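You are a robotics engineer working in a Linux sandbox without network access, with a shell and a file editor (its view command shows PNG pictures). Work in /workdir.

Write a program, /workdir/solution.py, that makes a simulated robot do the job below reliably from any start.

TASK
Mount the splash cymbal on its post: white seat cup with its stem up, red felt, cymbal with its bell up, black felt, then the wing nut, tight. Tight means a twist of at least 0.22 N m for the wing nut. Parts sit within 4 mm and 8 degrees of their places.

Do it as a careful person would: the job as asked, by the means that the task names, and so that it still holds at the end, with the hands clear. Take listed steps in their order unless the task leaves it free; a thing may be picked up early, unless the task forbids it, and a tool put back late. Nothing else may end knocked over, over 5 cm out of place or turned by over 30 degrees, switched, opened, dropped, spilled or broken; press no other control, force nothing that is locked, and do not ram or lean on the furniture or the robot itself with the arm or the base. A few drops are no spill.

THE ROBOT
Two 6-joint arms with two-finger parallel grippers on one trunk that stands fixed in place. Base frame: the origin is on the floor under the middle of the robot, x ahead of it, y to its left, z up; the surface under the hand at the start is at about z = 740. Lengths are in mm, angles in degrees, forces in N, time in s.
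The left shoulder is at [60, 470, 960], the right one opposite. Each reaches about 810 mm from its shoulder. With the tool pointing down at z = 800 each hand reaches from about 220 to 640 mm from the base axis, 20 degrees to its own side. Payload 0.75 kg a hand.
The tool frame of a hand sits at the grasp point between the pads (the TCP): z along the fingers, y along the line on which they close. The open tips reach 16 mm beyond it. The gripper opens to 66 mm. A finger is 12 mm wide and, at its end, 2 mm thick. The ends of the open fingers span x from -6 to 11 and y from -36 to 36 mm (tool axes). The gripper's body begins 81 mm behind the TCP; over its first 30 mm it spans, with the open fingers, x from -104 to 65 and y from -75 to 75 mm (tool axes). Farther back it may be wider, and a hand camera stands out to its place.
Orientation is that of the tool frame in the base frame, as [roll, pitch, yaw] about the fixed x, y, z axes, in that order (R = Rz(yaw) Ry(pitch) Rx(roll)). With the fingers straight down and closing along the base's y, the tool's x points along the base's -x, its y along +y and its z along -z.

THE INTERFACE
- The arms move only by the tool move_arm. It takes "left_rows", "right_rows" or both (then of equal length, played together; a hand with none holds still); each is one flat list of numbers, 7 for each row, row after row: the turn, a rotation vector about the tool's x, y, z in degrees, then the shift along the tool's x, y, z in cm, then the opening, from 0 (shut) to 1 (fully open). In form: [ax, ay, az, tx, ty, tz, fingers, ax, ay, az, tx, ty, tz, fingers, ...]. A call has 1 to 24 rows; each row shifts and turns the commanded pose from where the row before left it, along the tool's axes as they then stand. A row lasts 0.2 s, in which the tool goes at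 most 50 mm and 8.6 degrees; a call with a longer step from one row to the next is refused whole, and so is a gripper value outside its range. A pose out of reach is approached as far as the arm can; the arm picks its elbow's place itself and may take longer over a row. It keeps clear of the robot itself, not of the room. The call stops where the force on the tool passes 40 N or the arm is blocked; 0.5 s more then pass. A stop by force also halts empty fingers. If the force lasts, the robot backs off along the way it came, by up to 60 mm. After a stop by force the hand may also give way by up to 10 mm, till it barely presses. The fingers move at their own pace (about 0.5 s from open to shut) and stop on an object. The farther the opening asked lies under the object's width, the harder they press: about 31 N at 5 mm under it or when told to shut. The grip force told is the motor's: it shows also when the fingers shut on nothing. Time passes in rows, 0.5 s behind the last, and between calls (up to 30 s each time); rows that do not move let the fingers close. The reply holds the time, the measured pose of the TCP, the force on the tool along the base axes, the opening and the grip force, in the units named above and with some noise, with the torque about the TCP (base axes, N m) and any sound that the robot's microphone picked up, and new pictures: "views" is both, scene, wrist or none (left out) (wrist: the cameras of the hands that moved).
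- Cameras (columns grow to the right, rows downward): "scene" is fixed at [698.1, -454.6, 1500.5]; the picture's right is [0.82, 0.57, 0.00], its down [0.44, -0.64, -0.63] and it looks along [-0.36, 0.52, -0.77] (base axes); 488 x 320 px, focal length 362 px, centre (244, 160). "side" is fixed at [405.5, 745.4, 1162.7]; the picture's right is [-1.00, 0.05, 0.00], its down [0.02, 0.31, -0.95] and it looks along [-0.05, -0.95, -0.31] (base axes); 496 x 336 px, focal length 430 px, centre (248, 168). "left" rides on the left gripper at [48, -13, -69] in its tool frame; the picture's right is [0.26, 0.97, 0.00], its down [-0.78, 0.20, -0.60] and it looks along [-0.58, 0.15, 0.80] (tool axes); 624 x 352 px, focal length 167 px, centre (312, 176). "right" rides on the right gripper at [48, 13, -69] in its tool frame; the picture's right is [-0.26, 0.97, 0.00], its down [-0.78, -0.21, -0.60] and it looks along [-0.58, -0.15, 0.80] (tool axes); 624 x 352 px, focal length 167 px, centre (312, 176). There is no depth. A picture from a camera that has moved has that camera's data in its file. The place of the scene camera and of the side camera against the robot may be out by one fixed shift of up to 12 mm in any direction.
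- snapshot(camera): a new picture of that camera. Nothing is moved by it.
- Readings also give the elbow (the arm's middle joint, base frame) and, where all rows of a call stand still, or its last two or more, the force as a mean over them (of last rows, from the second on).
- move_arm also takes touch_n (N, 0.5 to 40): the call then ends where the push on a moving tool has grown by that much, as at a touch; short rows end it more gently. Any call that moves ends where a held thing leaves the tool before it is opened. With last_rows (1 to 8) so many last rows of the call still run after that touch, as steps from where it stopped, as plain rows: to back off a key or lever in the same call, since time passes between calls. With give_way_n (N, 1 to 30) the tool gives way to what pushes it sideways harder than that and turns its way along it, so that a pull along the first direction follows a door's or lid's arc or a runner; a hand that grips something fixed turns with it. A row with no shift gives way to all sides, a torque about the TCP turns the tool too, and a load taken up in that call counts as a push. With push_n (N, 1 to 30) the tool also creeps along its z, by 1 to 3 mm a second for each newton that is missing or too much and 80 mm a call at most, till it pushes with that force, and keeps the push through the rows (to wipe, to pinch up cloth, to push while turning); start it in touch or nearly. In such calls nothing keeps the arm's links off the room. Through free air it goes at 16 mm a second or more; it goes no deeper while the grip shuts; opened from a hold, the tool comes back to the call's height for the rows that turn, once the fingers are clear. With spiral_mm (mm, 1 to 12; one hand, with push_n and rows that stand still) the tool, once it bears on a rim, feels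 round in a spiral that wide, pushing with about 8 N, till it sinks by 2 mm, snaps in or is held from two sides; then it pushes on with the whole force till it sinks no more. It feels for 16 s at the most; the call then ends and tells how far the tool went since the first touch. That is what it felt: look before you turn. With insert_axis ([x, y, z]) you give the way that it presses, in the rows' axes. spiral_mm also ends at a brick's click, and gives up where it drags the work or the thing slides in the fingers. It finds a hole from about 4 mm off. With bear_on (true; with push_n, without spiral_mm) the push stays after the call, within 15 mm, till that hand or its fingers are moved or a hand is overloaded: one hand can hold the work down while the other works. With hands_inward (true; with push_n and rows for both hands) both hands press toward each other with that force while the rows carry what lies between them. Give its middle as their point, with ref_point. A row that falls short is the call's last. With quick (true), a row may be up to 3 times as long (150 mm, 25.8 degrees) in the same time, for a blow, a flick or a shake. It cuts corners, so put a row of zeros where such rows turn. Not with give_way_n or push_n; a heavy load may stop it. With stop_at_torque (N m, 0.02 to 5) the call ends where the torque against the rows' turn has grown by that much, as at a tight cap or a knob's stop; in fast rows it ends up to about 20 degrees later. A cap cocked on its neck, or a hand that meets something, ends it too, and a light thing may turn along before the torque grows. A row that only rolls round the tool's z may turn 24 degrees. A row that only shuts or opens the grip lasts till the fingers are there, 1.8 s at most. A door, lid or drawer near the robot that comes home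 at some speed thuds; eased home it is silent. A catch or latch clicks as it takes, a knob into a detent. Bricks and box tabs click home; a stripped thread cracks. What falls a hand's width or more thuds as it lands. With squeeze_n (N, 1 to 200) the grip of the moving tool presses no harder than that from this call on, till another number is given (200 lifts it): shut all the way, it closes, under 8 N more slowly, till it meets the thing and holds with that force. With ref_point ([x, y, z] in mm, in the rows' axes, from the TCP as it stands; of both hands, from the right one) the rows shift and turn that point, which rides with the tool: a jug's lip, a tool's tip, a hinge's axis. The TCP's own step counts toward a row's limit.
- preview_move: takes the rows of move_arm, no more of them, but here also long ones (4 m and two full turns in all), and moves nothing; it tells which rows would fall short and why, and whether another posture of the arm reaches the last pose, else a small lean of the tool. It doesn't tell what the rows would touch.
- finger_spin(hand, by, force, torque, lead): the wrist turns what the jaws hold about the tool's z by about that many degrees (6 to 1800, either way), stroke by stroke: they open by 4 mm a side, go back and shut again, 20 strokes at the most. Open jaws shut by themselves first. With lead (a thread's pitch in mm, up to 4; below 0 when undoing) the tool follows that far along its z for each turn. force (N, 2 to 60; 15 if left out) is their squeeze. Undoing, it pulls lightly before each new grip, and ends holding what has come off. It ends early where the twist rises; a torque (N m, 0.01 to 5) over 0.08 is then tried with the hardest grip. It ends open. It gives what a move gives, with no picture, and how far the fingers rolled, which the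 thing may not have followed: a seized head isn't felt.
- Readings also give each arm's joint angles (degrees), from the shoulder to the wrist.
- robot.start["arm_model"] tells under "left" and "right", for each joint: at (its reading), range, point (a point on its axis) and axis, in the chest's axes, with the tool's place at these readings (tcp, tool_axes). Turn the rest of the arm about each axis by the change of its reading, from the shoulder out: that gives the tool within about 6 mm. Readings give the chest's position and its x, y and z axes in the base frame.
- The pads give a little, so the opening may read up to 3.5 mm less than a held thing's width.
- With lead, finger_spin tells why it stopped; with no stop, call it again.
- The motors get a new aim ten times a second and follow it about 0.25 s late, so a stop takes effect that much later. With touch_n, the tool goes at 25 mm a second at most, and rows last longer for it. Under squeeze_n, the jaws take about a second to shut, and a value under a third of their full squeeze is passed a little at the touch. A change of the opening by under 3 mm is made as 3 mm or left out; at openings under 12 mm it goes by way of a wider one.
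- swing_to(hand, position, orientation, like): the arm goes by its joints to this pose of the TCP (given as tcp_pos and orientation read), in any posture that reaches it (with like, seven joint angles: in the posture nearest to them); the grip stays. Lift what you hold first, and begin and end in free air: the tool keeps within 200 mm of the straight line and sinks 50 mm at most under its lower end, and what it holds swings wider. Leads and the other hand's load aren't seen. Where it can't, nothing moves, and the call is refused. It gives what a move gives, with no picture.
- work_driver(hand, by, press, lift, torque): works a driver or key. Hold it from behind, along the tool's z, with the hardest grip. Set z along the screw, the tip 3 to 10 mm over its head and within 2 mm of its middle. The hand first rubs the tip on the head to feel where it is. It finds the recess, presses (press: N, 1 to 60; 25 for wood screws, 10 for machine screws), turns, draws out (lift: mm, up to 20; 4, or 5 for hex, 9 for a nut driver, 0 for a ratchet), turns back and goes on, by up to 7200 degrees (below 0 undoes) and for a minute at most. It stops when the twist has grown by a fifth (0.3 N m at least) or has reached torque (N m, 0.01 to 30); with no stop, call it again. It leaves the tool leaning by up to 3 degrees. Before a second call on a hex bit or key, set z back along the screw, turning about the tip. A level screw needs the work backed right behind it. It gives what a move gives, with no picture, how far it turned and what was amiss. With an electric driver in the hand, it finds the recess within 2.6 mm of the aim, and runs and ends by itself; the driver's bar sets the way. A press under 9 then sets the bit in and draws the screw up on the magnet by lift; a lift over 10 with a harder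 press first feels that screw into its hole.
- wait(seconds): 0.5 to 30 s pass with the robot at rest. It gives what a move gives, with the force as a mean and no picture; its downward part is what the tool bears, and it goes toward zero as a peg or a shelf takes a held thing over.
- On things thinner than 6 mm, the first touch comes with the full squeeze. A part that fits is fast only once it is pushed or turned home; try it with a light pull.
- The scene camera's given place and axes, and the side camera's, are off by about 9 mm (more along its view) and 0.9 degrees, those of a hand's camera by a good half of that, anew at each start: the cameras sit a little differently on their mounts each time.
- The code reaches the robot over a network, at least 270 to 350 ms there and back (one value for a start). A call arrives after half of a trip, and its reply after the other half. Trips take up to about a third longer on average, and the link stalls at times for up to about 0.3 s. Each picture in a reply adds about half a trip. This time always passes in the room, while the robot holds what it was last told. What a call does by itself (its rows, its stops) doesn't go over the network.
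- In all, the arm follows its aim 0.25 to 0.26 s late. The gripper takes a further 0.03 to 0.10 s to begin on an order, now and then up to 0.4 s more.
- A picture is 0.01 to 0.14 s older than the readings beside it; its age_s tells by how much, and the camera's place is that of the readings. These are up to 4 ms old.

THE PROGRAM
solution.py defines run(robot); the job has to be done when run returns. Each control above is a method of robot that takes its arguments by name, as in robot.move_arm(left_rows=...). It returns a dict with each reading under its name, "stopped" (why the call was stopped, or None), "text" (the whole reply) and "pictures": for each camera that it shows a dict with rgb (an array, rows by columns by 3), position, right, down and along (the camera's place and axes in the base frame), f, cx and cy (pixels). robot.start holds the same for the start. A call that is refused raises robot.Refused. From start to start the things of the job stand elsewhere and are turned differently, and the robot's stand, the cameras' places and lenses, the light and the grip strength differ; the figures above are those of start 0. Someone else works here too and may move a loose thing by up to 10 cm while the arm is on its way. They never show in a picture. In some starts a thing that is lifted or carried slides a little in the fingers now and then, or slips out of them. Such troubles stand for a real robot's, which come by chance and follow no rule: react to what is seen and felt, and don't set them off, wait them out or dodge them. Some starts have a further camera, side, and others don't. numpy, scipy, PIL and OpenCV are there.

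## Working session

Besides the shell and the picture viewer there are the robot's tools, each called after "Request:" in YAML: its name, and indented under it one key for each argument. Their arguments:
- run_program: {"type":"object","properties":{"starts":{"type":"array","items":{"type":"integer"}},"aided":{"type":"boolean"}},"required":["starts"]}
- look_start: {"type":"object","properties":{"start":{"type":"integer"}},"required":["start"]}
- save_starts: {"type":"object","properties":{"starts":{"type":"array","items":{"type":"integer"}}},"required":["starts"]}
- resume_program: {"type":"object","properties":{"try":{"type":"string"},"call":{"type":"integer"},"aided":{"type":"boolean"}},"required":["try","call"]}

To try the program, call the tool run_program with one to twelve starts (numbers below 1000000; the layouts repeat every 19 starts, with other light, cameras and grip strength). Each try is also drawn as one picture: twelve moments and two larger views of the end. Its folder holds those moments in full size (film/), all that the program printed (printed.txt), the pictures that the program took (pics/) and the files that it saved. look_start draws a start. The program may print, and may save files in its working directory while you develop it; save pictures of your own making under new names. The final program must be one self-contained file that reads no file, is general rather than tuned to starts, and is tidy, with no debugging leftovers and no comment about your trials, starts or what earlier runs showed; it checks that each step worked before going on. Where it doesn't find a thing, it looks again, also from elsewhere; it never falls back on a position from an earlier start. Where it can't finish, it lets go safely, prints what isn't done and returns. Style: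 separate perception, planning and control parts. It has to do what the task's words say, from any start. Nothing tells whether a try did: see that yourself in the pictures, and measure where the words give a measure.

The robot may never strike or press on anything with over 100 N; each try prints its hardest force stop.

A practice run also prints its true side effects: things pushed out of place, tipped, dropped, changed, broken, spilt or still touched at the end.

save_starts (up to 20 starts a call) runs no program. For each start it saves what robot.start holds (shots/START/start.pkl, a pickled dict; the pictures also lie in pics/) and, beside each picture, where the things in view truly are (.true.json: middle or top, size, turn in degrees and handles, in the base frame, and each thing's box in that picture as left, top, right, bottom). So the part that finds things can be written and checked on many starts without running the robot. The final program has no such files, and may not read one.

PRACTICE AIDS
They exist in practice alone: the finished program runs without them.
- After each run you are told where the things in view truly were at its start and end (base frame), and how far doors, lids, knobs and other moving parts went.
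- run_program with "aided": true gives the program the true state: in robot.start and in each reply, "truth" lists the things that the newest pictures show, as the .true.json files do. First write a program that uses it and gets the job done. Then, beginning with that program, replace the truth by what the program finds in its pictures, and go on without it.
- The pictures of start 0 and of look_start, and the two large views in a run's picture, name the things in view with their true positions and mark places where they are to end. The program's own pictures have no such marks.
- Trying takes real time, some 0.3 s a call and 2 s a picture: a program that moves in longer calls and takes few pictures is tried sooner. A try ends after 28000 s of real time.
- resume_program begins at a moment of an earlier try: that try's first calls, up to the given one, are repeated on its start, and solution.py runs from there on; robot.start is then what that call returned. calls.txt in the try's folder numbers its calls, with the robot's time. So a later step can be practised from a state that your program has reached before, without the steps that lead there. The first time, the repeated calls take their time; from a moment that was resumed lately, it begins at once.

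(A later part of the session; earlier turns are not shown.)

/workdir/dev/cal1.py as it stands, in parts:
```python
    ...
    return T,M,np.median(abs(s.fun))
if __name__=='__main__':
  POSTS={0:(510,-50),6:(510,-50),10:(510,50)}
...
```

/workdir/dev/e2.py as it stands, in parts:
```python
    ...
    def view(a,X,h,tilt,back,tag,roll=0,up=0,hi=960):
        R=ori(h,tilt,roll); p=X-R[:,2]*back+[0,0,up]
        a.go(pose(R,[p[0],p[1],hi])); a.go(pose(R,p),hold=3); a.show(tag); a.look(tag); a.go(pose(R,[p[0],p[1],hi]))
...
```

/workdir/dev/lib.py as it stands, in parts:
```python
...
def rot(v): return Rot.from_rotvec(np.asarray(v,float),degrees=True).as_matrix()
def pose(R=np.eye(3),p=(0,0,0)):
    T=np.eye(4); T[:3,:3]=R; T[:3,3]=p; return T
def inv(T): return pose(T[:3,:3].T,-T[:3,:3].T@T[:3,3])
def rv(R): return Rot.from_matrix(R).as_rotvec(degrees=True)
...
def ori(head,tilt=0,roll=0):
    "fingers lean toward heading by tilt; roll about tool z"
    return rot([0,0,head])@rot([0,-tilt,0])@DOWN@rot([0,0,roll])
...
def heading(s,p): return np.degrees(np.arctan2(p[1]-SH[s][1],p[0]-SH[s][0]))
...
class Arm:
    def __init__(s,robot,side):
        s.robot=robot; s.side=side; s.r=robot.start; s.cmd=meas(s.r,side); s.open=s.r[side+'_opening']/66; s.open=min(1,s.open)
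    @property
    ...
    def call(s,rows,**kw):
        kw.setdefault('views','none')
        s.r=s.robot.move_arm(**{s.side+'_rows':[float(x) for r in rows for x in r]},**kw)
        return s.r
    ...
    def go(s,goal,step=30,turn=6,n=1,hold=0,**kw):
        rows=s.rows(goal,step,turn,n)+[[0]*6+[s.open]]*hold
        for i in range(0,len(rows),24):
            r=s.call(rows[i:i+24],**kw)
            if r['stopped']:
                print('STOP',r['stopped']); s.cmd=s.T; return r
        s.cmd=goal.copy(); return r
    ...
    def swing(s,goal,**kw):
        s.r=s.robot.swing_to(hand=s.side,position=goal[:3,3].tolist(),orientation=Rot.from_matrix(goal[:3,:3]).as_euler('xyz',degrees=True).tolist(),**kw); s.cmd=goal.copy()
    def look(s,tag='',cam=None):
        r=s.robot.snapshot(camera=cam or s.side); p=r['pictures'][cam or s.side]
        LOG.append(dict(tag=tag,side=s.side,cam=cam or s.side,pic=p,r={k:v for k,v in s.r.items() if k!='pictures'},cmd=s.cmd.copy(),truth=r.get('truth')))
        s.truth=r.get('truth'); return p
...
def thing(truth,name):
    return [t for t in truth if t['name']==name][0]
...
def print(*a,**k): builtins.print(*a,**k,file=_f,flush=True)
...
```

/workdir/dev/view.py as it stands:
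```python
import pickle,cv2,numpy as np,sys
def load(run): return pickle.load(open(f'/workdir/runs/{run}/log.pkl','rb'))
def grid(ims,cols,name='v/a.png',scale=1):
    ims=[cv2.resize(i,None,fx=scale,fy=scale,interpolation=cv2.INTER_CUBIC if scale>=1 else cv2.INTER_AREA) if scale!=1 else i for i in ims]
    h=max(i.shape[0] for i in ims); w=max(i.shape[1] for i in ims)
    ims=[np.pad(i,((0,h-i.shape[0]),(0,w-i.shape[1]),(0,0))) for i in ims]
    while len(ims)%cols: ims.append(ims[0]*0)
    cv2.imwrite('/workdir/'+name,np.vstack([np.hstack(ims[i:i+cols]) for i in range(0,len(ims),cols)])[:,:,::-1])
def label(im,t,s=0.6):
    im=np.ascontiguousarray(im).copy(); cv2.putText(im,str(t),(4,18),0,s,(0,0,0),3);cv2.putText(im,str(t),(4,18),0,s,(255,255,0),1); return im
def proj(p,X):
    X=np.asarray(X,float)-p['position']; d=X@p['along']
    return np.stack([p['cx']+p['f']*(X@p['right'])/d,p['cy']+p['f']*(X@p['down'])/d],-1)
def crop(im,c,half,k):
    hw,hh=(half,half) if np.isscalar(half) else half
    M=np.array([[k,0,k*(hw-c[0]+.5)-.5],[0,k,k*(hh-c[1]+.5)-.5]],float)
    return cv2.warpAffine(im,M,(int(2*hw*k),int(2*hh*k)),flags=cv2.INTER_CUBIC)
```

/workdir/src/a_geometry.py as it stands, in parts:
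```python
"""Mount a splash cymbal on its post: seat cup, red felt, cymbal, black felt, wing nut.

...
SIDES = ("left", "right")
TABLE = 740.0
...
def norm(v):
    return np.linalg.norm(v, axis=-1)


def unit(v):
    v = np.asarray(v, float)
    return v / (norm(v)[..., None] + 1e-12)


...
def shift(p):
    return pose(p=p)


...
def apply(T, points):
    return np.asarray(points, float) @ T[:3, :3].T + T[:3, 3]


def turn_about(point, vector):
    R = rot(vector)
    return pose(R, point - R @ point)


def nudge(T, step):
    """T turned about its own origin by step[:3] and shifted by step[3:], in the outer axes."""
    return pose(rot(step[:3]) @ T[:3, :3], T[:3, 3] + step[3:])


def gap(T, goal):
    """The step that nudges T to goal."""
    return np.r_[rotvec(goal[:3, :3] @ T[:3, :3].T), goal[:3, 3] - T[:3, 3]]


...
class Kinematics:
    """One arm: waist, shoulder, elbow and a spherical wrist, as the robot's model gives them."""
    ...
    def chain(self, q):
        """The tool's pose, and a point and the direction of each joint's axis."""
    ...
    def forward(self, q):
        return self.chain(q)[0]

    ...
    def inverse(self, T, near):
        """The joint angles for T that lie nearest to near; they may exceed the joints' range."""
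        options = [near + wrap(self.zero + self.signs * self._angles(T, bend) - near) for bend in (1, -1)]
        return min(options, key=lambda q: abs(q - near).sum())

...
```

Request:
run_program:
  starts: [0]

```text
start 0: the program crashed; ended at 23 s after 7 calls; force stops 0; side effects: none; picture: runs/006_start0/film.png
truly, at the start (base frame, mm): seat cup middle [368.0, -63.0, 756.0], turned -102.0 degrees; red cymbal felt middle [554.0, -228.0, 746.0], turned -51.0 degrees; splash cymbal middle [466.0, 162.0, 794.0], turned -100.0 degrees; black cymbal felt middle [462.0, -162.0, 746.0], turned 18.0 degrees; wing nut middle [621.0, -116.0, 750.0], turned -157.0 degrees; cymbal rest middle [466.0, 162.0, 775.0], turned -100.0 degrees
truly, at the end (base frame, mm): seat cup middle [368.0, -63.0, 756.0], turned -102.0 degrees; red cymbal felt middle [554.0, -228.0, 746.0], turned -51.0 degrees; splash cymbal middle [466.0, 162.0, 794.0], turned -100.0 degrees; black cymbal felt middle [462.0, -162.0, 746.0], turned 18.0 degrees; wing nut middle [621.0, -116.0, 750.0], turned -157.0 degrees; cymbal rest middle [466.0, 162.0, 775.0], turned -100.0 degrees; pickup leaflet middle [724.0, -380.0, 873.0], turned -90.0 degrees; amplifier leaflet middle [696.0, 170.0, 873.0], turned 90.0 degrees; brass base plate middle [450.0, -465.0, 761.0], turned -90.0 degrees; pickup cover middle [555.0, -465.0, 748.0], turned -93.0 degrees; power tube middle [915.0, -127.0, 794.0], turned 90.0 degrees
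Traceback (most recent call last):
  File "solution.py", line 241, in run
    q=q0.copy(); q[j]+=v*(1 if j in (1,2) else .5); goq([q,q]); out.append((qm()-q0)[j])
                                                    ~~~^^^^^^^
  File "solution.py", line 234, in goq
    a.call(rows,**kw)
    ~~~~~~^^^^^^^^^^^
  File "solution.py", line 183, in call
    s.r=s.robot.move_arm(**{s.side+'_rows':[float(x) for r in rows for x in r]},**kw)
        ~~~~~~~~~~~~~~~~^^^^^^^^^^^^^^^^^^^^^^^^^^^^^^^^^^^^^^^^^^^^^^^^^^^^^^^^^^^^^
Refused: row 1 steps farther than a row can; nothing moved
```

```bash
cd /workdir; cat runs/006*/dev.txt
```

```text
q0 [40.6  30.26 79.5   0.04 50.27 -0.04]
wait [ 0.15  0.28  0.01 -0.11  0.31  0.31] [-0.08  0.06  1.65]
wait [ 0.13  0.35  0.1  -0.05  0.25  0.16] [-0.05 -0.02  1.38]
wait [ 0.1   0.5   0.09 -0.08  0.31  0.24] [-0.25 -0.19  1.07]
wait [ 0.09  0.58  0.19 -0.21  0.23  0.32] [-0.56 -0.35  0.82]
```

```bash
cd /workdir; sed -i '/^def unit/d' dev/lib.py; cat src/a_geometry.py dev/lib.py dev/e4.py > solution.py
```

```text
(no output)
```

Request:
run_program:
  starts: [0]

```text
start 0: the program crashed; ended at 136 s after 98 calls; force stops 0; side effects: none; picture: runs/007_start0/film.png
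truly, at the start (base frame, mm): seat cup middle [368.0, -63.0, 756.0], turned -102.0 degrees; red cymbal felt middle [554.0, -228.0, 746.0], turned -51.0 degrees; splash cymbal middle [466.0, 162.0, 794.0], turned -100.0 degrees; black cymbal felt middle [462.0, -162.0, 746.0], turned 18.0 degrees; wing nut middle [621.0, -116.0, 750.0], turned -157.0 degrees; cymbal rest middle [466.0, 162.0, 775.0], turned -100.0 degrees
truly, at the end (base frame, mm): seat cup middle [368.0, -63.0, 756.0], turned -102.0 degrees; red cymbal felt middle [554.0, -228.0, 746.0], turned -51.0 degrees; splash cymbal middle [466.0, 162.0, 794.0], turned -100.0 degrees; black cymbal felt middle [462.0, -162.0, 746.0], turned 18.0 degrees; wing nut middle [621.0, -116.0, 750.0], turned -157.0 degrees; cymbal rest middle [466.0, 162.0, 775.0], turned -100.0 degrees; brass base plate middle [450.0, -465.0, 761.0], turned -90.0 degrees; amplifier leaflet middle [696.0, 170.0, 873.0], turned 90.0 degrees; pickup cover middle [555.0, -465.0, 748.0], turned -93.0 degrees; pickup leaflet middle [724.0, -380.0, 873.0], turned -90.0 degrees
Traceback (most recent call last):
  File "solution.py", line 244, in run
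    goq([q0+s*3*k/3 for k in (1,2,3)]); goq([q0,q0,q0]); e0=qm()-q0
                                        ~~~^^^^^^^^^^^^
  File "solution.py", line 233, in goq
    a.call(rows,**kw)
    ~~~~~~^^^^^^^^^^^
  File "solution.py", line 182, in call
    s.r=s.robot.move_arm(**{s.side+'_rows':[float(x) for r in rows for x in r]},**kw)
        ~~~~~~~~~~~~~~~~^^^^^^^^^^^^^^^^^^^^^^^^^^^^^^^^^^^^^^^^^^^^^^^^^^^^^^^^^^^^^
Refused: row 1 steps farther than a row can; nothing moved
```

```bash
cd /workdir; cat runs/007*/dev.txt
```

```text
q0 [40.6  30.26 79.5   0.04 50.27 -0.04]
wait [ 0.15  0.28  0.01 -0.11  0.31  0.31] [-0.08  0.06  1.65]
wait [ 0.13  0.35  0.1  -0.05  0.25  0.16] [-0.05 -0.02  1.38]
wait [ 0.1   0.5   0.09 -0.08  0.31  0.24] [-0.25 -0.19  1.07]
wait [ 0.09  0.58  0.19 -0.21  0.23  0.32] [-0.56 -0.35  0.82]
joint 0 [ 0.36  0.81  1.36  1.36  1.36  1.19  1.08  0.57  0.49  0.17 -0.02 -0.21 -0.22 -0.22 -0.1 ] end [-0.1   0.78  0.23 -0.21  0.09  0.33]
joint 1 [1.14 2.21 3.36 3.36 3.31 3.42 3.38 3.36 3.27 2.83 2.37 1.52 1.53 1.51 1.44] end [-0.02  1.44  0.51  0.18 -0.14 -0.23]
joint 2 [ 0.92  1.86  2.74  2.84  2.83  2.78  2.54  1.78  1.14  0.89  0.01 -0.15 -0.24 -0.21 -0.04] end [-0.02  1.33 -0.04 -0.03 -0.09  0.1 ]
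joint 3 [ 0.28  0.67  1.2   1.2   1.19  1.1   1.11  0.41  0.3   0.4   0.26 -0.39 -0.38 -0.22 -0.07] end [-0.04  1.31  0.18 -0.07  0.22 -0.09]
joint 4 [ 0.19  0.54  1.22  1.19  1.19  1.1   1.14  1.    0.23 -0.03  0.01 -0.06 -0.17 -0.25 -0.21] end [-0.06  1.22  0.39  0.07 -0.21 -0.2 ]
joint 5 [-0.03  0.15  1.11  1.1   1.05  1.04  0.63  0.64  0.37  0.08  0.08 -0.34 -0.35 -0.36 -0.07] end [-0.06  1.2   0.3   0.02 -0.   -0.07]
```

```bash
cd /workdir; cat > dev/e4.py <<'E'
def run(robot):
    side='right'; a=Arm(robot,side); K=Kinematics(robot.start['arm_model'][side],np.array([0,0,960.]))
    l=Arm(robot,'left'); l.go(pose(ori(0),[330,380,1080]))
    def qm(): return K.inverse(a.T,np.array(a.r[side+'_joint angles'])[K.JOINTS])
    def goq(qs,**kw):
        rows=[]
        for q in qs:
            T=K.forward(q); d=inv(a.cmd)@T; a.cmd=T; rows.append([*rv(d[:3,:3]),*(d[:3,3]/10),1])
        a.call(rows,**kw)
    p=np.array([480,-110,900.]); G=pose(ori(heading(side,p),20),p)
    a.swing(G); q0=K.inverse(G,qm()); print('q0',q0)
    for j in (0,1,2,4):
        out=[]; st={0:.05,1:.15,2:.1,4:.08}[j]
        for v in list(range(1,16))+list(range(14,-16,-1))+list(range(-14,1)):
            q=q0.copy(); q[j]+=v*st; goq([q]); out.append((qm()-q0)[j])
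        print('joint',j,st,np.array(out),'end',qm()-q0)
    sg=np.array([1,1,-1,1,1,1])
    for name,amp,n in (('d2',np.array([.4,1.8,1.,.5,.4,.5]),2),('d3',np.array([.4,1.8,1.,.5,.4,.5]),3),('d1',np.array([.6,2.5,1.6,.6,.6,.6]),1)):
      for s in (1,-1,1,-1):
        goq([q0+s*sg*k for k in (1,2,3)]); goq([q0+s*sg*k for k in (2,1,0,0,0)]); e0=qm()-q0
        m=22//n; goq([q0+sg*amp*(-1)**i*(1-.7*i/m) for i in range(m) for _ in range(n)]+[q0,q0]); print(name,s,e0,'->',qm()-q0,a.T[:3,3]-p,a.F)
    for s in (1,-1):
        goq([q0+s*sg*k for k in (1,2,3)]); goq([q0+s*sg*k for k in (2,1,0,0,0)]); qc=q0.copy()
        for i in range(8):
            e=q0-qm(); print('loop',s,-e,a.T[:3,3]-p); qc+=e; goq([qc,qc,qc])
        for i in range(3): a.r=robot.wait(seconds=3); print('   wait',qm()-q0,a.T[:3,3]-p)
E
cat src/a_geometry.py dev/lib.py dev/e4.py > solution.py
```

```text
(no output)
```

Request:
run_program:
  starts: [0]

```text
start 0: the program ran to its end; ended at 416 s after 304 calls; force stops 0; side effects: none; picture: runs/008_start0/film.png
truly, at the start (base frame, mm): seat cup middle [368.0, -63.0, 756.0], turned -102.0 degrees; red cymbal felt middle [554.0, -228.0, 746.0], turned -51.0 degrees; splash cymbal middle [466.0, 162.0, 794.0], turned -100.0 degrees; black cymbal felt middle [462.0, -162.0, 746.0], turned 18.0 degrees; wing nut middle [621.0, -116.0, 750.0], turned -157.0 degrees; cymbal rest middle [466.0, 162.0, 775.0], turned -100.0 degrees
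truly, at the end (base frame, mm): seat cup middle [368.0, -63.0, 756.0], turned -102.0 degrees; red cymbal felt middle [554.0, -228.0, 746.0], turned -51.0 degrees; splash cymbal middle [466.0, 162.0, 794.0], turned -100.0 degrees; black cymbal felt middle [462.0, -162.0, 746.0], turned 18.0 degrees; wing nut middle [621.0, -116.0, 750.0], turned -157.0 degrees; cymbal rest middle [466.0, 162.0, 775.0], turned -100.0 degrees; pickup leaflet middle [724.0, -380.0, 873.0], turned -90.0 degrees; amplifier leaflet middle [696.0, 170.0, 873.0], turned 90.0 degrees; brass base plate middle [450.0, -465.0, 761.0], turned -90.0 degrees; pickup cover middle [555.0, -465.0, 748.0], turned -93.0 degrees; power tube middle [915.0, -127.0, 794.0], turned 90.0 degrees
```

```bash
cd /workdir; cat runs/008*/dev.txt | tr -s ' '
```

```text
q0 [40.6 30.26 79.5 0.04 50.27 -0.04]
joint 0 0.05 [ 0.18 0.18 0.16 0.17 0.2 0.21 0.23 0.33 0.33 0.34 0.35 0.37 0.51 0.51 0.62 0.64 0.64 0.64 0.64 0.63 0.53 0.53 0.53 0.52 0.52 0.46 0.37 0.36 0.13 0.15 0.13 0.08 0.07
 0. -0.04 -0.1 -0.15 -0.17 -0.26 -0.27 -0.36 -0.37 -0.48 -0.63 -0.68 -0.72 -0.73 -0.72 -0.72 -0.74 -0.73 -0.59 -0.53 -0.5 -0.5 -0.4 -0.37 -0.36 -0.22 -0.16] end [-0.16 0.89 0.36 -0.06 -0.15 0.18]
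joint 1 0.15 [0.91 0.97 0.97 1. 1. 1.1 1.23 1.28 1.54 1.65 1.89 2.14 2.2 2.35 2.45 2.49 2.57 2.56 2.55 2.56 2.56 2.57 2.57 2.57 2.54 2.5 2.54 2.53 2.51 2.45 2.45 2.43 2.36 2.26 2.14 1.96 1.9 1.74 1.3
 1.11 1. 0.96 0.57 0.53 0.49 0.4 0.42 0.34 0.31 0.3 0.29 0.27 0.24 0.24 0.26 0.28 0.32 0.32 0.36 0.51] end [ 0.02 0.51 0.33 -0.31 0.06 0.31]
joint 2 0.1 [ 0.3 0.28 0.28 0.58 0.46 0.59 0.59 0.83 0.96 0.9 1. 1.13 1.09 1.3 1.46 1.49 1.5 1.53 1.47 1.45 1.49 1.44 1.41 1.12 1.08 0.94 0.98 0.89 0.84 0.76 0.67 0.59 0.6
 0.34 -0.11 -0.2 -0.15 -0.39 -0.33 -0.37 -0.44 -0.53 -0.62 -0.68 -0.71 -0.8 -0.88 -0.81 -0.8 -0.83 -0.8 -0.82 -0.74 -0.63 -0.65 -0.25 -0.36 -0.21 -0.11 -0.04] end [ 0.05 1.02 -0.04 -0.24 -0.08 0.1 ]
joint 4 0.08 [-0. -0.04 -0.08 0.62 0.26 0.35 0.3 0.26 0.34 0.3 0.31 0.24 0.35 0.32 1.28 1.3 1.3 1.33 1.24 0.97 0.97 0.97 0.96 0.81 0.83 0.88 0.52 0.41 0.41 0.42 0.45 0.32 -0.25
 -0.3 -0.3 -0.3 -0.26 -0.19 -0.3 -0.7 -0.75 -0.77 -0.79 -0.76 -0.75 -0.73 -0.71 -0.7 -0.74 -0.87 -0.94 -0.37 -0.35 -0.34 -0.35 -0.37 -0.38 -0.39 -0.03 -0.03] end [-0. 1.11 0.32 -0.13 -0.03 0.08]
d2 1 [ 0.16 3.03 -0.57 0.08 0.54 0.39] -> [0.01 1.59 0.32 0.18 0.28 0.09] [ -3.8 -2.5 -17.6] [0.4 0.4 0.2]
d2 -1 [-0.15 0.27 0.86 -0.15 -0.13 -0.14] -> [-0.08 1.63 0.41 0.07 0.06 -0.21] [ -2.9 -3.2 -18.2] [-0.4 -2. -2.4]
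d2 1 [ 0.16 2.75 -0.18 0.21 0.42 0.3 ] -> [-0.03 1.68 0.54 0.06 0.08 0.12] [ -3.8 -3.4 -19.5] [-0.3 -0.3 -1.7]
d2 -1 [-0.11 0.43 0.41 -0.43 0.16 0.08] -> [ 0.09 1.54 0.35 -0.33 0.31 0.39] [ -3.5 -3.1 -17.3] [-1.2 -0.5 -1.6]
d3 1 [ 0.09 2.75 0.02 0.04 0.23 -0.13] -> [ 0.06 1.51 0.42 0.19 -0.13 -0.25] [ -3.4 -1.5 -16.9] [3. 1.7 0.2]
d3 -1 [-0.01 0.32 0.66 -0.3 -0.18 0.28] -> [ 0.07 1.46 0.02 0.09 -0.08 -0.28] [ -1.8 -0.3 -14.1] [3.3 2. 1.4]
d3 1 [ 0.33 2.9 -0.35 -0.18 0.45 0.23] -> [ 0.03 1.71 0.06 -0. 0.33 0.32] [ -2.8 -2. -17.2] [1.6 1.2 0.1]
d3 -1 [-0.11 0.15 0.9 -0.26 -0.14 0.16] -> [0.04 1.66 0.38 0.04 0.16 0.2 ] [ -3.7 -2.6 -18.4] [-0.4 0.7 -0.6]
d1 1 [ 0.18 3.14 -0.66 -0.2 0.62 0.3 ] -> [-0.07 1.72 0.43 -0.14 0.05 0.12] [ -2.7 -3.7 -19.2] [ 0.5 0. -0.6]
d1 -1 [-0.15 0.48 0.37 -0.11 0.16 0.03] -> [-0.01 1.62 0.5 -0.09 -0.21 -0.04] [ -2.7 -2.7 -18.3] [2.9 2.2 0.1]
d1 1 [ 0.04 2.72 -0.11 0.2 0.39 0.01] -> [-0.08 1.68 0.65 -0.19 -0.23 -0.05] [ -2.7 -4. -19.8] [ 2. 2. -1.2]
d1 -1 [-0.07 0.33 0.6 -0.14 0.27 0.12] -> [-0.19 1.33 0.76 0.03 0.01 -0.1 ] [ -3.1 -4.9 -17.4] [ 1.6 1. -0.2]
loop 1 [0.09 2.54 0.03 0.1 0.53 0.02] [ -4.6 -2.5 -25.2]
loop 1 [ 0.03 0.24 -0.01 0.03 -0.03 -0.09] [-0.3 0.2 -2.2]
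loop 1 [-0.08 0.19 0.02 0.08 -0.11 -0.22] [ 0.4 -0.4 -1.8]
loop 1 [-0.07 -0.33 0.13 -0.63 -0.2 0.61] [ 1.8 -1.6 2.6]
loop 1 [-0.06 -0.39 0.26 0.37 -0.27 -0.2 ] [-0.3 0.3 2.5]
loop 1 [-0.07 -0.41 0.19 -0.1 0.11 0. ] [-0.1 -1.3 2.6]
loop 1 [ 0.06 -0.46 0.21 -0.16 0.16 0.15] [-0.9 -0.6 3. ]
loop 1 [ 0.07 -0.48 0.17 -0.16 0.1 0.17] [-0.7 -0.3 3.4]
 wait [ 0.09 -0.41 -0.03 0.27 -0.16 -0.47] [-0.2 1.9 4.3]
 wait [ 0.05 -0.4 -0.12 0.29 -0.18 -0.51] [0.4 2. 4.8]
 wait [ 0.05 -0.35 -0.23 0.24 -0.13 -0.39] [0.7 2.1 4.9]
loop -1 [-0.15 -0.18 1.34 -0.33 -0.26 0.07] [-2.9 -5.5 -6.1]
loop -1 [-0. 0.18 -0.22 -0.13 0.34 0.08] [ 0.1 -0.4 -0.8]
loop -1 [ 0.05 0.19 -0.27 0.02 -0.03 0.22] [ 0.6 1.2 -0.2]
loop -1 [ 0.06 0.2 -0.22 0.02 -0.08 -0.05] [ 0.5 1.2 -0.5]
loop -1 [ 0.06 0.26 -0.12 0.41 -0.14 -0.3 ] [-0.5 1.8 -1.6]
loop -1 [-0.12 0.26 -0.12 0.49 0.07 -0.52] [ 0. 0.2 -1.8]
loop -1 [-0.11 0.28 -0.15 -0.56 0.17 0.44] [ 1.6 -2. -2. ]
loop -1 [-0. 0.28 -0.1 -0.13 0.11 0.08] [ 0.1 -0.4 -2.3]
 wait [ 0.09 0.15 0.12 -0.04 0.14 0.11] [-1.4 -0.2 -2.3]
 wait [ 0.09 0.14 0.11 -0.04 0.15 0.11] [-1.4 -0.2 -2.2]
 wait [ 0.11 0.1 0.11 -0.05 0.18 0.14] [-1.6 -0.1 -1.9]
```

```bash
cd /workdir; cat > src/b_perception.py <<'E'


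# ======================================================================================
# Perception: pictures and the shapes seen in them
# ======================================================================================

POST, CUP, RED, CYMBAL, BLACK, NUT = "post", "seat cup", "red felt", "cymbal", "black felt", "wing nut"


class Picture:
    """One camera's picture; pose is where the camera is believed to have been."""

    def __init__(self, data):
        self.rgb = data["rgb"].astype(np.float32)
        self.f = data["f"]
        self.centre = np.array([data["cx"], data["cy"]]) - 0.5
        self.size = np.array(self.rgb.shape[1::-1])
        R = Rotation.from_matrix(np.c_[data["right"], data["down"], data["along"]]).as_matrix()
        self.pose = pose(R, data["position"])
        self.free = np.ones(self.rgb.shape[:2], np.uint8)
        r, g, b = np.moveaxis(np.log(cv2.GaussianBlur(self.rgb, (0, 0), 0.8) + 10), 2, 0)
        self.cues = {"red": r - g, "dark": -g, "white": 2.5 * r - g, "gold": 2.2 * r - g - 0.6 * b}

    def project(self, points, camera=None):
        local = apply(inv(self.pose if camera is None else camera), points)
        return self.centre + self.f * local[..., :2] / np.maximum(local[..., 2:], 1e-3)

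    def ray(self, pixel):
        return unit(self.pose[:3, :3] @ np.r_[(pixel - self.centre) / self.f, 1])

    def shows(self, pixels, border=3):
        inside = ((pixels >= border) & (pixels < self.size - 1 - border)).all(-1)
        u, v = np.moveaxis(np.clip(np.round(pixels), 0, self.size - 1).astype(int), -1, 0)
        return inside & (self.free[v, u] > 0)

    def cover(self, points, margin=2):
        """Mark the convex hull of the points as hiding what lies behind it."""
        hull = cv2.convexHull(np.clip(self.project(points), -5000, 5000).round().astype(np.int32))
        cv2.fillConvexPoly(self.free, hull, 0)
        cv2.polylines(self.free, [hull], True, 0, 2 * margin + 1)

    def normals(self, points, tangents, camera=None):
        """The pixels of points on an edge, and the edge's normals there."""
        pixels = self.project(points, camera)
        along = unit(self.project(points + 0.05 * tangents, camera) - pixels)
        return pixels, np.c_[-along[:, 1], along[:, 0]]

    def trace(self, pixels, normals, reach):
        """The strongest edge near each pixel along its normal: where it is, and its contrast."""
        steps = np.arange(-reach - 1, reach + 1.01, 0.25)
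        line = pixels[:, None] + steps[:, None] * normals[:, None]
        across = np.c_[-normals[:, 1], normals[:, 0]][:, None]
        colours = sum(sample(self.rgb, line + k * across, cv2.INTER_CUBIC) for k in (-0.7, 0, 0.7)) / 3
        slope, steps = norm(colours[:, 6:] - colours[:, :-6]), steps[4:-4]
        before, middle, after = slope[:, :-2], slope[:, 1:-1], slope[:, 2:]
        peaks = (middle >= before) & (middle > after)
        best = np.arange(len(pixels)), np.argmax(peaks * middle * np.exp(-0.5 * (steps / reach) ** 2), 1)
        bend = np.minimum(before[best] - 2 * middle[best] + after[best], -1e-6)
        offset = steps[best[1]] + np.clip(0.125 * (before[best] - after[best]) / bend, -0.2, 0.2)
        return pixels + offset[:, None] * normals, middle[best] * peaks.any(1)

    def contrast(self, cue, pixels, normals, width=2.0):
        """By how much the cue is stronger inside an outline than outside, from -1 to 1."""
        image = self.cues[cue]
        step = sample(image, pixels - width * normals) - sample(image, pixels + width * normals)
        return np.clip(step / 0.4, -1, 1)


def sample(image, pixels, method=cv2.INTER_LINEAR):
    grid = pixels.reshape(-1, pixels.shape[-2], 2).astype(np.float32)
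    values = [cv2.remap(image, part, None, method, borderMode=cv2.BORDER_REPLICATE)
              for part in np.array_split(grid, 1 + len(grid) // 30000)]
    return np.concatenate(values).reshape(pixels.shape[:-1] + image.shape[2:])


def grid(reach, step, dimensions):
    axis = np.arange(-np.ceil(reach / step), np.ceil(reach / step) + 1) * step
    return np.stack(np.meshgrid(*[axis] * dimensions), -1).reshape(-1, dimensions)


def ring(radius, z=0.0, count=16):
    angles = np.arange(count) * 2 * np.pi / count
    return np.c_[radius * np.cos(angles), radius * np.sin(angles), np.full(count, float(z))]


def behind(points, eye, solids):
    """Which points are hidden from the eye by upright cylinders (radius, foot, top)."""
    sight, hidden = eye - points, np.zeros(len(points), bool)
    rise = np.where(abs(sight[:, 2]) < 1e-6, 1e-6, sight[:, 2])
    nearest = -(points[:, :2] * sight[:, :2]).sum(1) / (norm(sight[:, :2]) ** 2 + 1e-9)
    for radius, foot, top in solids:
        ends = np.clip([(foot + 0.05 - points[:, 2]) / rise, (top - 0.05 - points[:, 2]) / rise], 0, 1)
        t = np.clip(nearest, ends.min(0), ends.max(0))
        hidden |= (ends[0] != ends[1]) & (norm(points[:, :2] + t[:, None] * sight[:, :2]) < radius - 0.02)
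    return hidden


@dataclass
class Shape:
    """A round thing, with its origin in the middle of its underside.

    solids are cylinders (radius, foot, top). rims are circles (radius, height, which) that show as
    edges: "near" and "far" halves and "whole" ones bound the thing, "inner" ones lie within it.
    """
    cue: str
    solids: list
    rims: list

    @property
    def radius(self):
        return max(solid[0] for solid in self.solids)

    @property
    def height(self):
        return max(solid[2] for solid in self.solids)

    def outline(self, eye):
        """Visible edge points, their tangents, and which of them bound the thing."""
        points, bounding = [], []
        for radius, z, which in self.rims:
            circle = ring(radius, z, int(np.clip(3 * radius, 20, 120)))
            facing = (circle[:, :2] @ eye[:2] / radius - radius) / norm(eye - [0, 0, z])
            keep = {"near": facing > 0.03, "far": facing < -0.03}.get(which, np.ones(len(circle), bool))
            points.append(circle[keep & ~behind(circle, eye, self.solids)])
            bounding.append(np.full(len(points[-1]), which != "inner"))
        points = np.vstack(points)
        return points, np.cross(Z, points) / norm(points[:, :2])[:, None], np.concatenate(bounding)

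    def hull(self):
        return np.vstack([ring(radius, z) for radius, *ends in self.solids for z in ends])


def felt_shape(cue):
    return Shape(cue, [(18.7, 0, 12)], [(18.7, 0, "near"), (18.7, 12, "far"), (6.8, 12, "inner")])


SHAPES = {
    POST: Shape("dark", [(41.9, 0, 4.7), (13, 0, 20), (12, 0, 76), (4.2, 0, 128)],
                [(41.9, 0, "near"), (41.9, 4.7, "far")]),
    CUP: Shape("white", [(20, 0, 7.4), (6, 0, 32)], [(20, 7.4, "whole"), (4.1, 32, "inner")]),
    RED: felt_shape("red"),
    BLACK: felt_shape("dark"),
    CYMBAL: Shape("gold", [(76, 0, 1), (55, 0, 5), (28, 0, 14), (19, 0, 20)], [(76, 0.7, "whole")]),
}
RESTING_HEIGHT = {POST: 0, CUP: 0, RED: 0, BLACK: 0, NUT: 0, CYMBAL: 44}


def visible_outline(picture, name, T, others=(), camera=None):
    """The outline of a thing at pose T, without what the hand or other things hide."""
    eye = (picture.pose if camera is None else camera)[:3, 3]
    local_eye = apply(inv(T), eye)
    points, tangents, bounding = SHAPES[name].outline(local_eye)
    points, tangents = apply(T, points), tangents @ T[:3, :3].T * np.sign(local_eye[2])
    keep = picture.shows(picture.project(points, camera))
    for other, place in others:
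        keep &= ~behind(apply(inv(place), points), apply(inv(place), eye), SHAPES[other].solids)
    return points[keep], tangents[keep], bounding[keep]


def robust_step(residual, jacobian, scale, sigma, information, error):
    """One Gauss-Newton step against outliers; error is the estimate's distance from its prior."""
    weight = 1 / (1 + (residual / scale) ** 2) / sigma ** 2
    hessian = information + jacobian.T @ (jacobian * weight[:, None])
    return -np.linalg.solve(hessian, jacobian.T @ (weight * residual) + information @ error), hessian


def fit_pose(picture, outline, start, prior, spread, reaches=(3, 2, 1.5, 1.5)):
    """Refine a rigid thing's pose so that its edges lie on the picture's.

    outline(T) gives edge points and tangents; spread is the prior's, as in nudge. Returns the pose
    and the share of the outline that has an edge on it.
    """
    T, share = start, 0.0
    for reach in reaches:
        points, tangents = outline(T)[:2]
        if len(points) < 8:
            return T, 0.0
        pixels, normals = picture.normals(points, tangents)
        found, strength = picture.trace(pixels, normals, reach)
        local, good = apply(inv(T), points), strength > 14
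        miss = lambda P: ((picture.project(apply(P, local)) - found) * normals).sum(1) * good
        for _ in range(3):
            residual = miss(T)
            jacobian = np.transpose([miss(nudge(T, 0.01 * step)) - residual for step in np.eye(6)]) / 0.01
            step = robust_step(residual, jacobian, reach / 4, 0.5, np.diag(np.power(spread, -2.0)), gap(prior, T))[0]
            T = nudge(T, step)
        share = np.mean(good & (abs(miss(T)) < 0.6))
    return T, share


# ======================================================================================
# Perception: the fingers
# ======================================================================================

# Corners of one finger in the tool frame, with y measured from its pad.
FINGER_EDGES = [((8.0, 0.1, 16.1), (-1.65, 0.0, 16.0), np.linspace(0.2, 0.8, 6)),
                ((-1.65, 0.0, 16.0), (-18.1, 4.55, -30.0), np.linspace(0.08, 1, 20)),
                ((13.0, 12.35, -8.0), (8.0, 1.95, 16.1), np.linspace(0, 0.92, 20))]
FINGER_HULLS = [[(8, 0, 16), (8, 2, 16), (-1.7, 0, 16), (-1.7, 2, 16), (-28, 7, -58), (20, 7, -45),
                 (16, 19, -23), (-25, 40, -50)],
                [(21, 6, -30), (21, 41, -42), (19, 30, -30), (27, 6, -50), (27, 42, -50), (-28, 7, -60), (-28, 42, -60),
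                 (24, 6, -70), (24, 42, -70)]]


def both_fingers(points, opening):
    points = np.add(points, Y * opening / 2)
    return points, points * [1, -1, 1]


def finger_outline(opening):
    points = np.vstack([np.add(a, np.outer(t, np.subtract(b, a))) for a, b, t in FINGER_EDGES])
    tangents = np.vstack([np.tile(unit(np.subtract(b, a)), (len(t), 1)) for a, b, t in FINGER_EDGES])
    return np.vstack(both_fingers(points, opening)), np.vstack([tangents, tangents * [-1, 1, -1]])


def find_fingers(picture, tool, opening):
    """The pose of the fingers that the picture shows near the pose read, and how well it fits."""
    points, tangents = finger_outline(opening)
    outline = lambda T: (apply(T, points), tangents @ T[:3, :3].T)
    normals = picture.normals(*outline(tool))[1]
    shifts = grid(15, 1.5, 3)
    pixels = picture.project(outline(tool)[0] + shifts[:, None])
    best = shifts[np.argmax(picture.contrast("dark", pixels, normals).mean(1))]
    return fit_pose(picture, outline, shift(best) @ tool, tool, [0.4] * 3 + [5] * 3, (4, 3, 2, 1.5))


# ======================================================================================
# Perception: where the hands and the things truly are
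# ======================================================================================

class World:
    """A Kalman filter for the errors of each arm's readings and the places of the round things.

    An arm's errors are: joint offsets (6), sag under gravity (4), the pose of its foot (6), the
    pose of its fingers (6), and a small remainder (6) that changes as the arm moves.
    """

    ARM_SPREAD = np.r_[0.7, 1, 1, 1.8, 1.8, 2.2, [0.2] * 4, 0.5, 0.5, 0.3, 6, 6, 5,
                       0.6, 0.6, 1.5, 1.5, 1.5, 1.5, [0.15] * 3, [0.5] * 3]
    REMAINDER = slice(22, 28)

    def __init__(self, kinematics):
        count = len(self.ARM_SPREAD)
        self.kinematics = kinematics
        self.slots = {side: np.arange(count) + count * i for i, side in enumerate(SIDES)}
        self.slots.update({name: np.arange(2) + 2 * count + 2 * i for i, name in enumerate(SHAPES)})
        self.state = np.zeros(2 * count + 2 * len(SHAPES))
        self.covariance = np.diag(np.r_[self.ARM_SPREAD, self.ARM_SPREAD, np.ones(2 * len(SHAPES))] ** 2)
        self.standing = set()
        self.mount = {}
        self.last_look = {}

    def put(self, name, xy, spread):
        """Note that a thing rests at about xy, whatever was known of it before."""
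        slot = self.slots[name]
        self.state[slot] = xy[:2]
        self.covariance[slot, :] = self.covariance[:, slot] = 0
        self.covariance[slot, slot] = spread ** 2
        self.standing.add(name)

    def place(self, name, state=None):
        xy = (self.state if state is None else state)[self.slots[name]]
        return shift([*xy, TABLE + RESTING_HEIGHT[name]])

    def places(self, without=None, state=None):
        return [(name, self.place(name, state)) for name in sorted(self.standing - {without})]

    @staticmethod
    def _gravity_torques(tool, points, axes):
        """About shoulder, elbow, forearm and wrist, in N m."""
        weights = [(8, points[1:3].mean(0), 1), (4, 0.7 * points[2] + 0.3 * points[4], 2),
                   (4, 0.3 * points[2] + 0.7 * points[4], 3), (8, apply(tool, [-8, 0, -110]), 4)]
        return np.array([sum(w * np.cross(Z, at - points[j]) @ axes[j] for w, at, link in weights if link >= j)
                         for j in (1, 2, 3, 4)]) / 1000

    def _model(self, side, read, q, errors):
        """The fingers' true pose, and its step (as in nudge) for each of the errors."""
        _, points, axes = self.kinematics[side].chain(q)
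        torques = self._gravity_torques(read, points, axes)
        offsets = errors[:6] + np.r_[0, errors[6:10] * torques, 0]
        T = shift(errors[13:16]) @ turn_about(points[0], errors[10:13])
        for point, axis, offset in zip(points, axes, offsets):
            T = T @ turn_about(point, axis * offset)
        T = nudge(T @ read @ pose(rot(errors[16:19]), errors[19:22]), errors[self.REMAINDER])
        turns = lambda point, axis: np.c_[axis, np.radians(np.cross(axis, T[:3, 3] - point))].T
        joints, slides = turns(points, axes), np.eye(6)[:, 3:]
        return T, np.hstack([joints, joints[:, 1:5] * torques, turns(points[0], np.eye(3)), slides,
                             np.kron(np.eye(2), T[:3, :3]), np.eye(6)])

    def true_pose(self, side, read, q):
        return self._model(side, read, q, self.state[self.slots[side]])[0]

    def reading_for(self, side, goal, q):
        """The joint angles near q that the arm reads when its fingers truly are at goal."""
        arm, read = self.kinematics[side], goal
        for _ in range(4):
            q = arm.inverse(read, q)
            read = read @ inv(self.true_pose(side, read, q)) @ goal
        return arm.inverse(read, q), read

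    def _let_remainder_change(self, side, read):
        step = gap(self.last_look.get(side, read), read)
        kept = np.exp(-0.02 - norm(step[:3]) / 30 - norm(step[3:]) / 120)
        slot = self.slots[side][self.REMAINDER]
        self.state[slot] *= kept
        self.covariance[slot, :] *= kept
        self.covariance[:, slot] *= kept
        self.covariance[slot, slot] += (1 - kept ** 2) * self.ARM_SPREAD[self.REMAINDER] ** 2
        self.last_look[side] = read

    def _linearise(self, picture, side, read, q, state, marks):
        """Residuals and Jacobian of marks: (name, points on it, pixels found, normals)."""
        tool, by_error = self._model(side, read, q, state[self.slots[side]])
        residuals, rows = [], []
        for name, local, found, normals in marks:
            points = apply(self.place(name, state), local)
            miss = lambda T: ((picture.project(points, T @ self.mount[side]) - found) * normals).sum(1)
            residuals.append(miss(tool))
            by_step = np.transpose([miss(nudge(tool, 0.01 * s)) - residuals[-1] for s in np.eye(6)]) / 0.01
            rows.append(np.zeros((len(points), len(state))))
            rows[-1][:, self.slots[side]] = by_step @ by_error
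            rows[-1][:, self.slots[name]] = -by_step[:, 3:5]
        return np.concatenate(residuals), np.vstack(rows)

    def _spot(self, picture, side, read, q, name):
        """Search for a thing's outline around its expected place; None if too little is in view."""
        T = self.place(name)
        points, tangents, bounding = visible_outline(picture, name, T, self.places(name))
        points, tangents = points[bounding], tangents[bounding]
        if len(points) < 24 or norm(np.ptp(picture.project(points), axis=0)) < 14:
            return None
        middle = np.tile(points.mean(0) - T[:3, 3], (2, 1))
        jacobian = self._linearise(picture, side, read, q, self.state, [(name, middle, 0, np.eye(2))])[1]
        reach = np.clip(3 * np.sqrt(np.trace(jacobian @ self.covariance @ jacobian.T)), 3, 36)
        pixels, normals = picture.normals(points, tangents)
        shifts = grid(reach, 1, 2)
        width = 1.8 + 0.01 * min(reach, 15) * np.sqrt(norm(np.ptp(pixels, axis=0)))
        moved = pixels + shifts[:, None]
        scores = (picture.contrast(SHAPES[name].cue, moved, normals, width) * picture.shows(moved)).mean(1)
        found = picture.project(apply(T, middle)) + shifts[np.argmax(scores)]
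        return scores.max(), (name, middle, found, np.eye(2))

    def observe(self, picture, side, read, q):
        """Learn from a hand camera's picture. Returns, for each thing in view, whether it is there."""
        self._let_remainder_change(side, read)
        camera = lambda state: self._model(side, read, q, state[self.slots[side]])[0] @ self.mount[side]
        picture.pose = camera(self.state)
        spots = {name: self._spot(picture, side, read, q, name) for name in sorted(self.standing)}
        there = {name: spot[0] > 0.5 for name, spot in spots.items() if spot}
        marks = [spots[name][1] for name in there if there[name]]
        if not marks:
            return there
        information, state = np.linalg.inv(self.covariance), self.state.copy()
        for scale in (20, 6, 3):
            residual, jacobian = self._linearise(picture, side, read, q, state, marks)
            state += robust_step(residual, jacobian, scale, 1.0, information, state - self.state)[0]
        for reach in (3, 2, 1.5):
            picture.pose, marks = camera(state), []
            for name in [name for name in there if there[name]]:
                T = self.place(name, state)
                points, tangents, _ = visible_outline(picture, name, T, self.places(name, state))
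                if len(points) < 12:
                    continue
                pixels, normals = picture.normals(points, tangents)
                found, strength = picture.trace(pixels, normals, reach)
                good = strength > 14
                if reach < 2 and np.mean(good & (norm(found - pixels) < 0.8)) < 0.5:
                    there[name] = False
                elif good.any():
                    marks.append((name, points[good] - T[:3, 3], found[good], normals[good]))
            if not marks:
                picture.pose = camera(self.state)
                return there
            for _ in range(2):
                residual, jacobian = self._linearise(picture, side, read, q, state, marks)
                step, hessian = robust_step(residual, jacobian, reach / 3, 0.7, information, state - self.state)
                state += step
        self.state, self.covariance = state, np.linalg.inv(hessian)
        picture.pose = camera(state)
        return there
E
cat > dev/ld.py <<'E'
import glob,pickle
for _f in sorted(glob.glob('/workdir/src/[a-d]*.py')): exec(compile(open(_f).read(),_f,'exec'))
from view import load,label,crop
from view import grid as montage
np.set_printoptions(precision=2,suppress=True,linewidth=220)
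TN={'seat cup':CUP,'red cymbal felt':RED,'black cymbal felt':BLACK,'splash cymbal':CYMBAL,'wing nut':NUT}
POSTS={0:(510,-50),1:(510,100),2:(510,-50),3:(510,-50),4:(510,-50),5:(560,100),6:(510,-50),7:(510,-50),8:(510,100),9:(510,-50),10:(510,50),11:(560,0),12:(489,256),13:(510,50),14:(510,-50),15:(510,50),16:(510,0),17:(510,50),18:(510,50)}
def readpose(r,s): return pose(Rotation.from_euler('xyz',r[s+'_orientation'],degrees=True).as_matrix(),r[s+'_tcp_pos'])
def u8(pic,g=1): return (255*(np.clip(pic.rgb,0,255)/255)**g).astype(np.uint8)
def dots(im,uv,c,half,k,col=(0,255,255)):
    hw,hh=(half,half) if np.isscalar(half) else half
    for u in np.reshape(uv,(-1,2)):
        if abs(u).max()<2000: cv2.circle(im,(int(round(((u[0]-c[0]+hw+.5)*k-.5)*4)),int(round(((u[1]-c[1]+hh+.5)*k-.5)*4))),4,col,-1,cv2.LINE_AA,2)
    return im
E
cat > dev/t1.py <<'E'
from ld import *
import time
def replay(runs,st,verbose=True):
    D=load(runs[0]); S=D['start']
    K={s:Kinematics(S['arm_model'][s],np.array([0,0,960.])) for s in SIDES}; W=World(K)
    rng=np.random.default_rng(0)
    for t in S['truth']:
        if t['name'] in TN and TN[t['name']]!=NUT: W.put(TN[t['name']],np.array(t['centre'][:2])+rng.normal(0,8,2),12)
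    W.put(POST,np.array(POSTS[st])+rng.normal(0,8,2),12)
    nom={}
    for s in SIDES:
        p=Picture(S['pictures'][s]); T,sh=find_fingers(p,readpose(S,s),S[s+'_opening']); W.mount[s]=inv(T)@p.pose; nom[s]=inv(readpose(S,s))@p.pose
        if verbose: print(s,W.mount[s][:3,3],sh)
    out=[]
    for e in sum([load(r)['log'] for r in runs],[]):
        s=e['side']; p=Picture(e['pic']); read=p.pose@inv(nom[s]); q=K[s].inverse(read,np.array(e['r'][s+'_joint angles'])[K[s].JOINTS])
        T0=W.true_pose(s,read,q); p.pose=T0@W.mount[s]
        for h in FINGER_HULLS:
            for f in both_fingers(h,e['r'][s+'_opening']): p.cover(apply(T0,f))
        t0=time.time(); there=W.observe(p,s,read,q)
        if verbose: print(s[0],e['tag'],gap(T0,W.true_pose(s,read,q)),''.join(k[0].upper() if v else k[0] for k,v in there.items()),round(time.time()-t0,2))
        out.append((e,p,dict(W.places())))
    return W,out
if __name__=='__main__':
    W,out=replay(['003_start10','004_start10'],10)
    print({n:T[:2,3] for n,T in W.places()})
    ims=[]
    for e,p,pl in [out[i] for i in (0,1,23,24,58,63)]:
        im=u8(p,.6); im[p.free==0,0]=160
        for n,T in pl.items():
            pts,tg,b=visible_outline(p,n,T); uv,nn=p.normals(pts,tg); dots(im,uv,(312,176),(312,176),1); dots(im,uv[::4]+4*nn[::4],(312,176),(312,176),1,(255,0,255))
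        ims.append(im)
    montage(ims,3)
E
cd dev; python3 t1.py | awk 'NR<12 || (NR>25 && NR<34) || NR>48'
```

```text
left [ 48.99 -19.99 -68.86] 0.9782608695652174
right [ 51.6   16.57 -71.42] 0.9456521739130435
r start [-0.51 -2.06  1.72  0.38 -2.18  9.36] BcPR 0.11
r 0 [  0.04   0.23  -0.29   0.61   3.22 -10.32] BP 0.05
r 1 [-0.15 -0.07 -0.06 -1.46 -0.47 -0.49] BPRS 0.09
r 2 [-0.16 -0.29 -0.19  1.25 -0.11  0.09] BPRS 0.09
r 3 [ 0.19  0.2  -0.11  0.18 -0.02  0.29] BPRS 0.04
r 4 [-0.12 -0.08  0.07 -0.32  0.16 -0.2 ] BPRS 0.04
r 5 [-0.06  0.22 -0.07  0.11 -0.31  0.34] BcPRS 0.06
r 6 [-0.06  0.06 -0.05  0.11 -0.12  0.22] BPRS 0.04
r 7 [ 0.02 -0.05  0.05  0.14  0.5   0.13] BPRS 0.04
l start [-0.78 -1.99  0.85  2.71 -1.3   1.44] BCPRS 0.19
l 0 [ 0.05 -0.11 -0.02 -3.25 -1.94 -5.04] BCPRS 0.1
l 1 [-0.03  0.31 -0.16  0.05 -0.53  0.49] BCPRS 0.06
l 2 [-0.11 -0.29  0.25  0.34 -0.67 -0.14] BPS 0.04
l 3 [ 0.01  0.13 -0.16 -0.08 -0.06  0.27] BPRS 0.07
l 4 [-0.03 -0.16  0.07  0.41  0.58  0.37] CP 0.03
l 5 [-0.04  0.08 -0.02 -0.28 -0.37 -0.23] BPRS 0.04
l 6 [-0.04 -0.    0.01 -0.12  0.03  0.04] BPRS 0.04
r wing nut [ 0.21  0.16  0.2   0.98  1.32 -0.94] BPS 0.04
r wing nut [-0.14 -0.11 -0.13 -0.31  0.75 -0.02] BCPR 0.04
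r wing nut [ 0.11  0.08  0.09  0.62 -0.11  0.09] CPS 0.04
r wing nut [-0.03  0.06 -0.05 -0.5   0.75  0.29] CPRS 0.04
r wing nut [-0.05 -0.1  -0.08  0.33 -0.31 -0.08] BPRS 0.05
r wing nut [ 0.08 -0.02  0.24  0.23 -0.1   0.1 ] CPS 0.04
r red cymbal felt [-0.13  0.03 -0.2   0.16 -0.21 -0.01] PrS 0.03
r red cymbal felt [ 0.15 -0.01 -0.11 -0.09  0.28  0.07] BPrS 0.04
r black cymbal felt [ 0.02 -0.05  0.14  0.65  0.03 -0.27] BS 0.03
r black cymbal felt [ 0.04  0.04 -0.11  0.08 -0.12  0.14] BPS 0.04
r cup [-0.06 -0.04  0.13 -0.27  0.69 -0.3 ] BPS 0.04
r cup [ 0.01  0.06  0.04  0.56 -0.    0.11] PS 0.03
r post [ 0.08 -0.11  0.13 -0.47  0.2   0.34] CP 0.03
r post [-0.06  0.04 -0.03 -0.5  -0.32 -0.01] CP 0.03
r post [-0.02  0.01 -0.08 -0.   -0.13  0.01]  0.01
r post [ 0.01 -0.   -0.03  0.01 -0.01  0.17] P 0.02
l cym [0.03 0.02 0.01 0.2  0.21 0.01] P 0.02
l cym [-0.04 -0.04  0.    0.04 -0.05  0.14] P 0.02
l cym [-0.08  0.02 -0.07 -0.58  0.11  0.29] BPrS 0.05
l cym [-0.09  0.27  0.31  0.21 -0.67  0.55] CPrS 0.04
l cym [ 0.07 -0.03  0.04 -0.05  0.41 -0.04] CP 0.03
{'black felt': array([ 522.97, -151.97]), 'cymbal': array([390.96, 236.33]), 'post': array([515.2 ,  48.05]), 'red felt': array([ 441.43, -126.38]), 'seat cup': array([480.26, -31.34])}
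```

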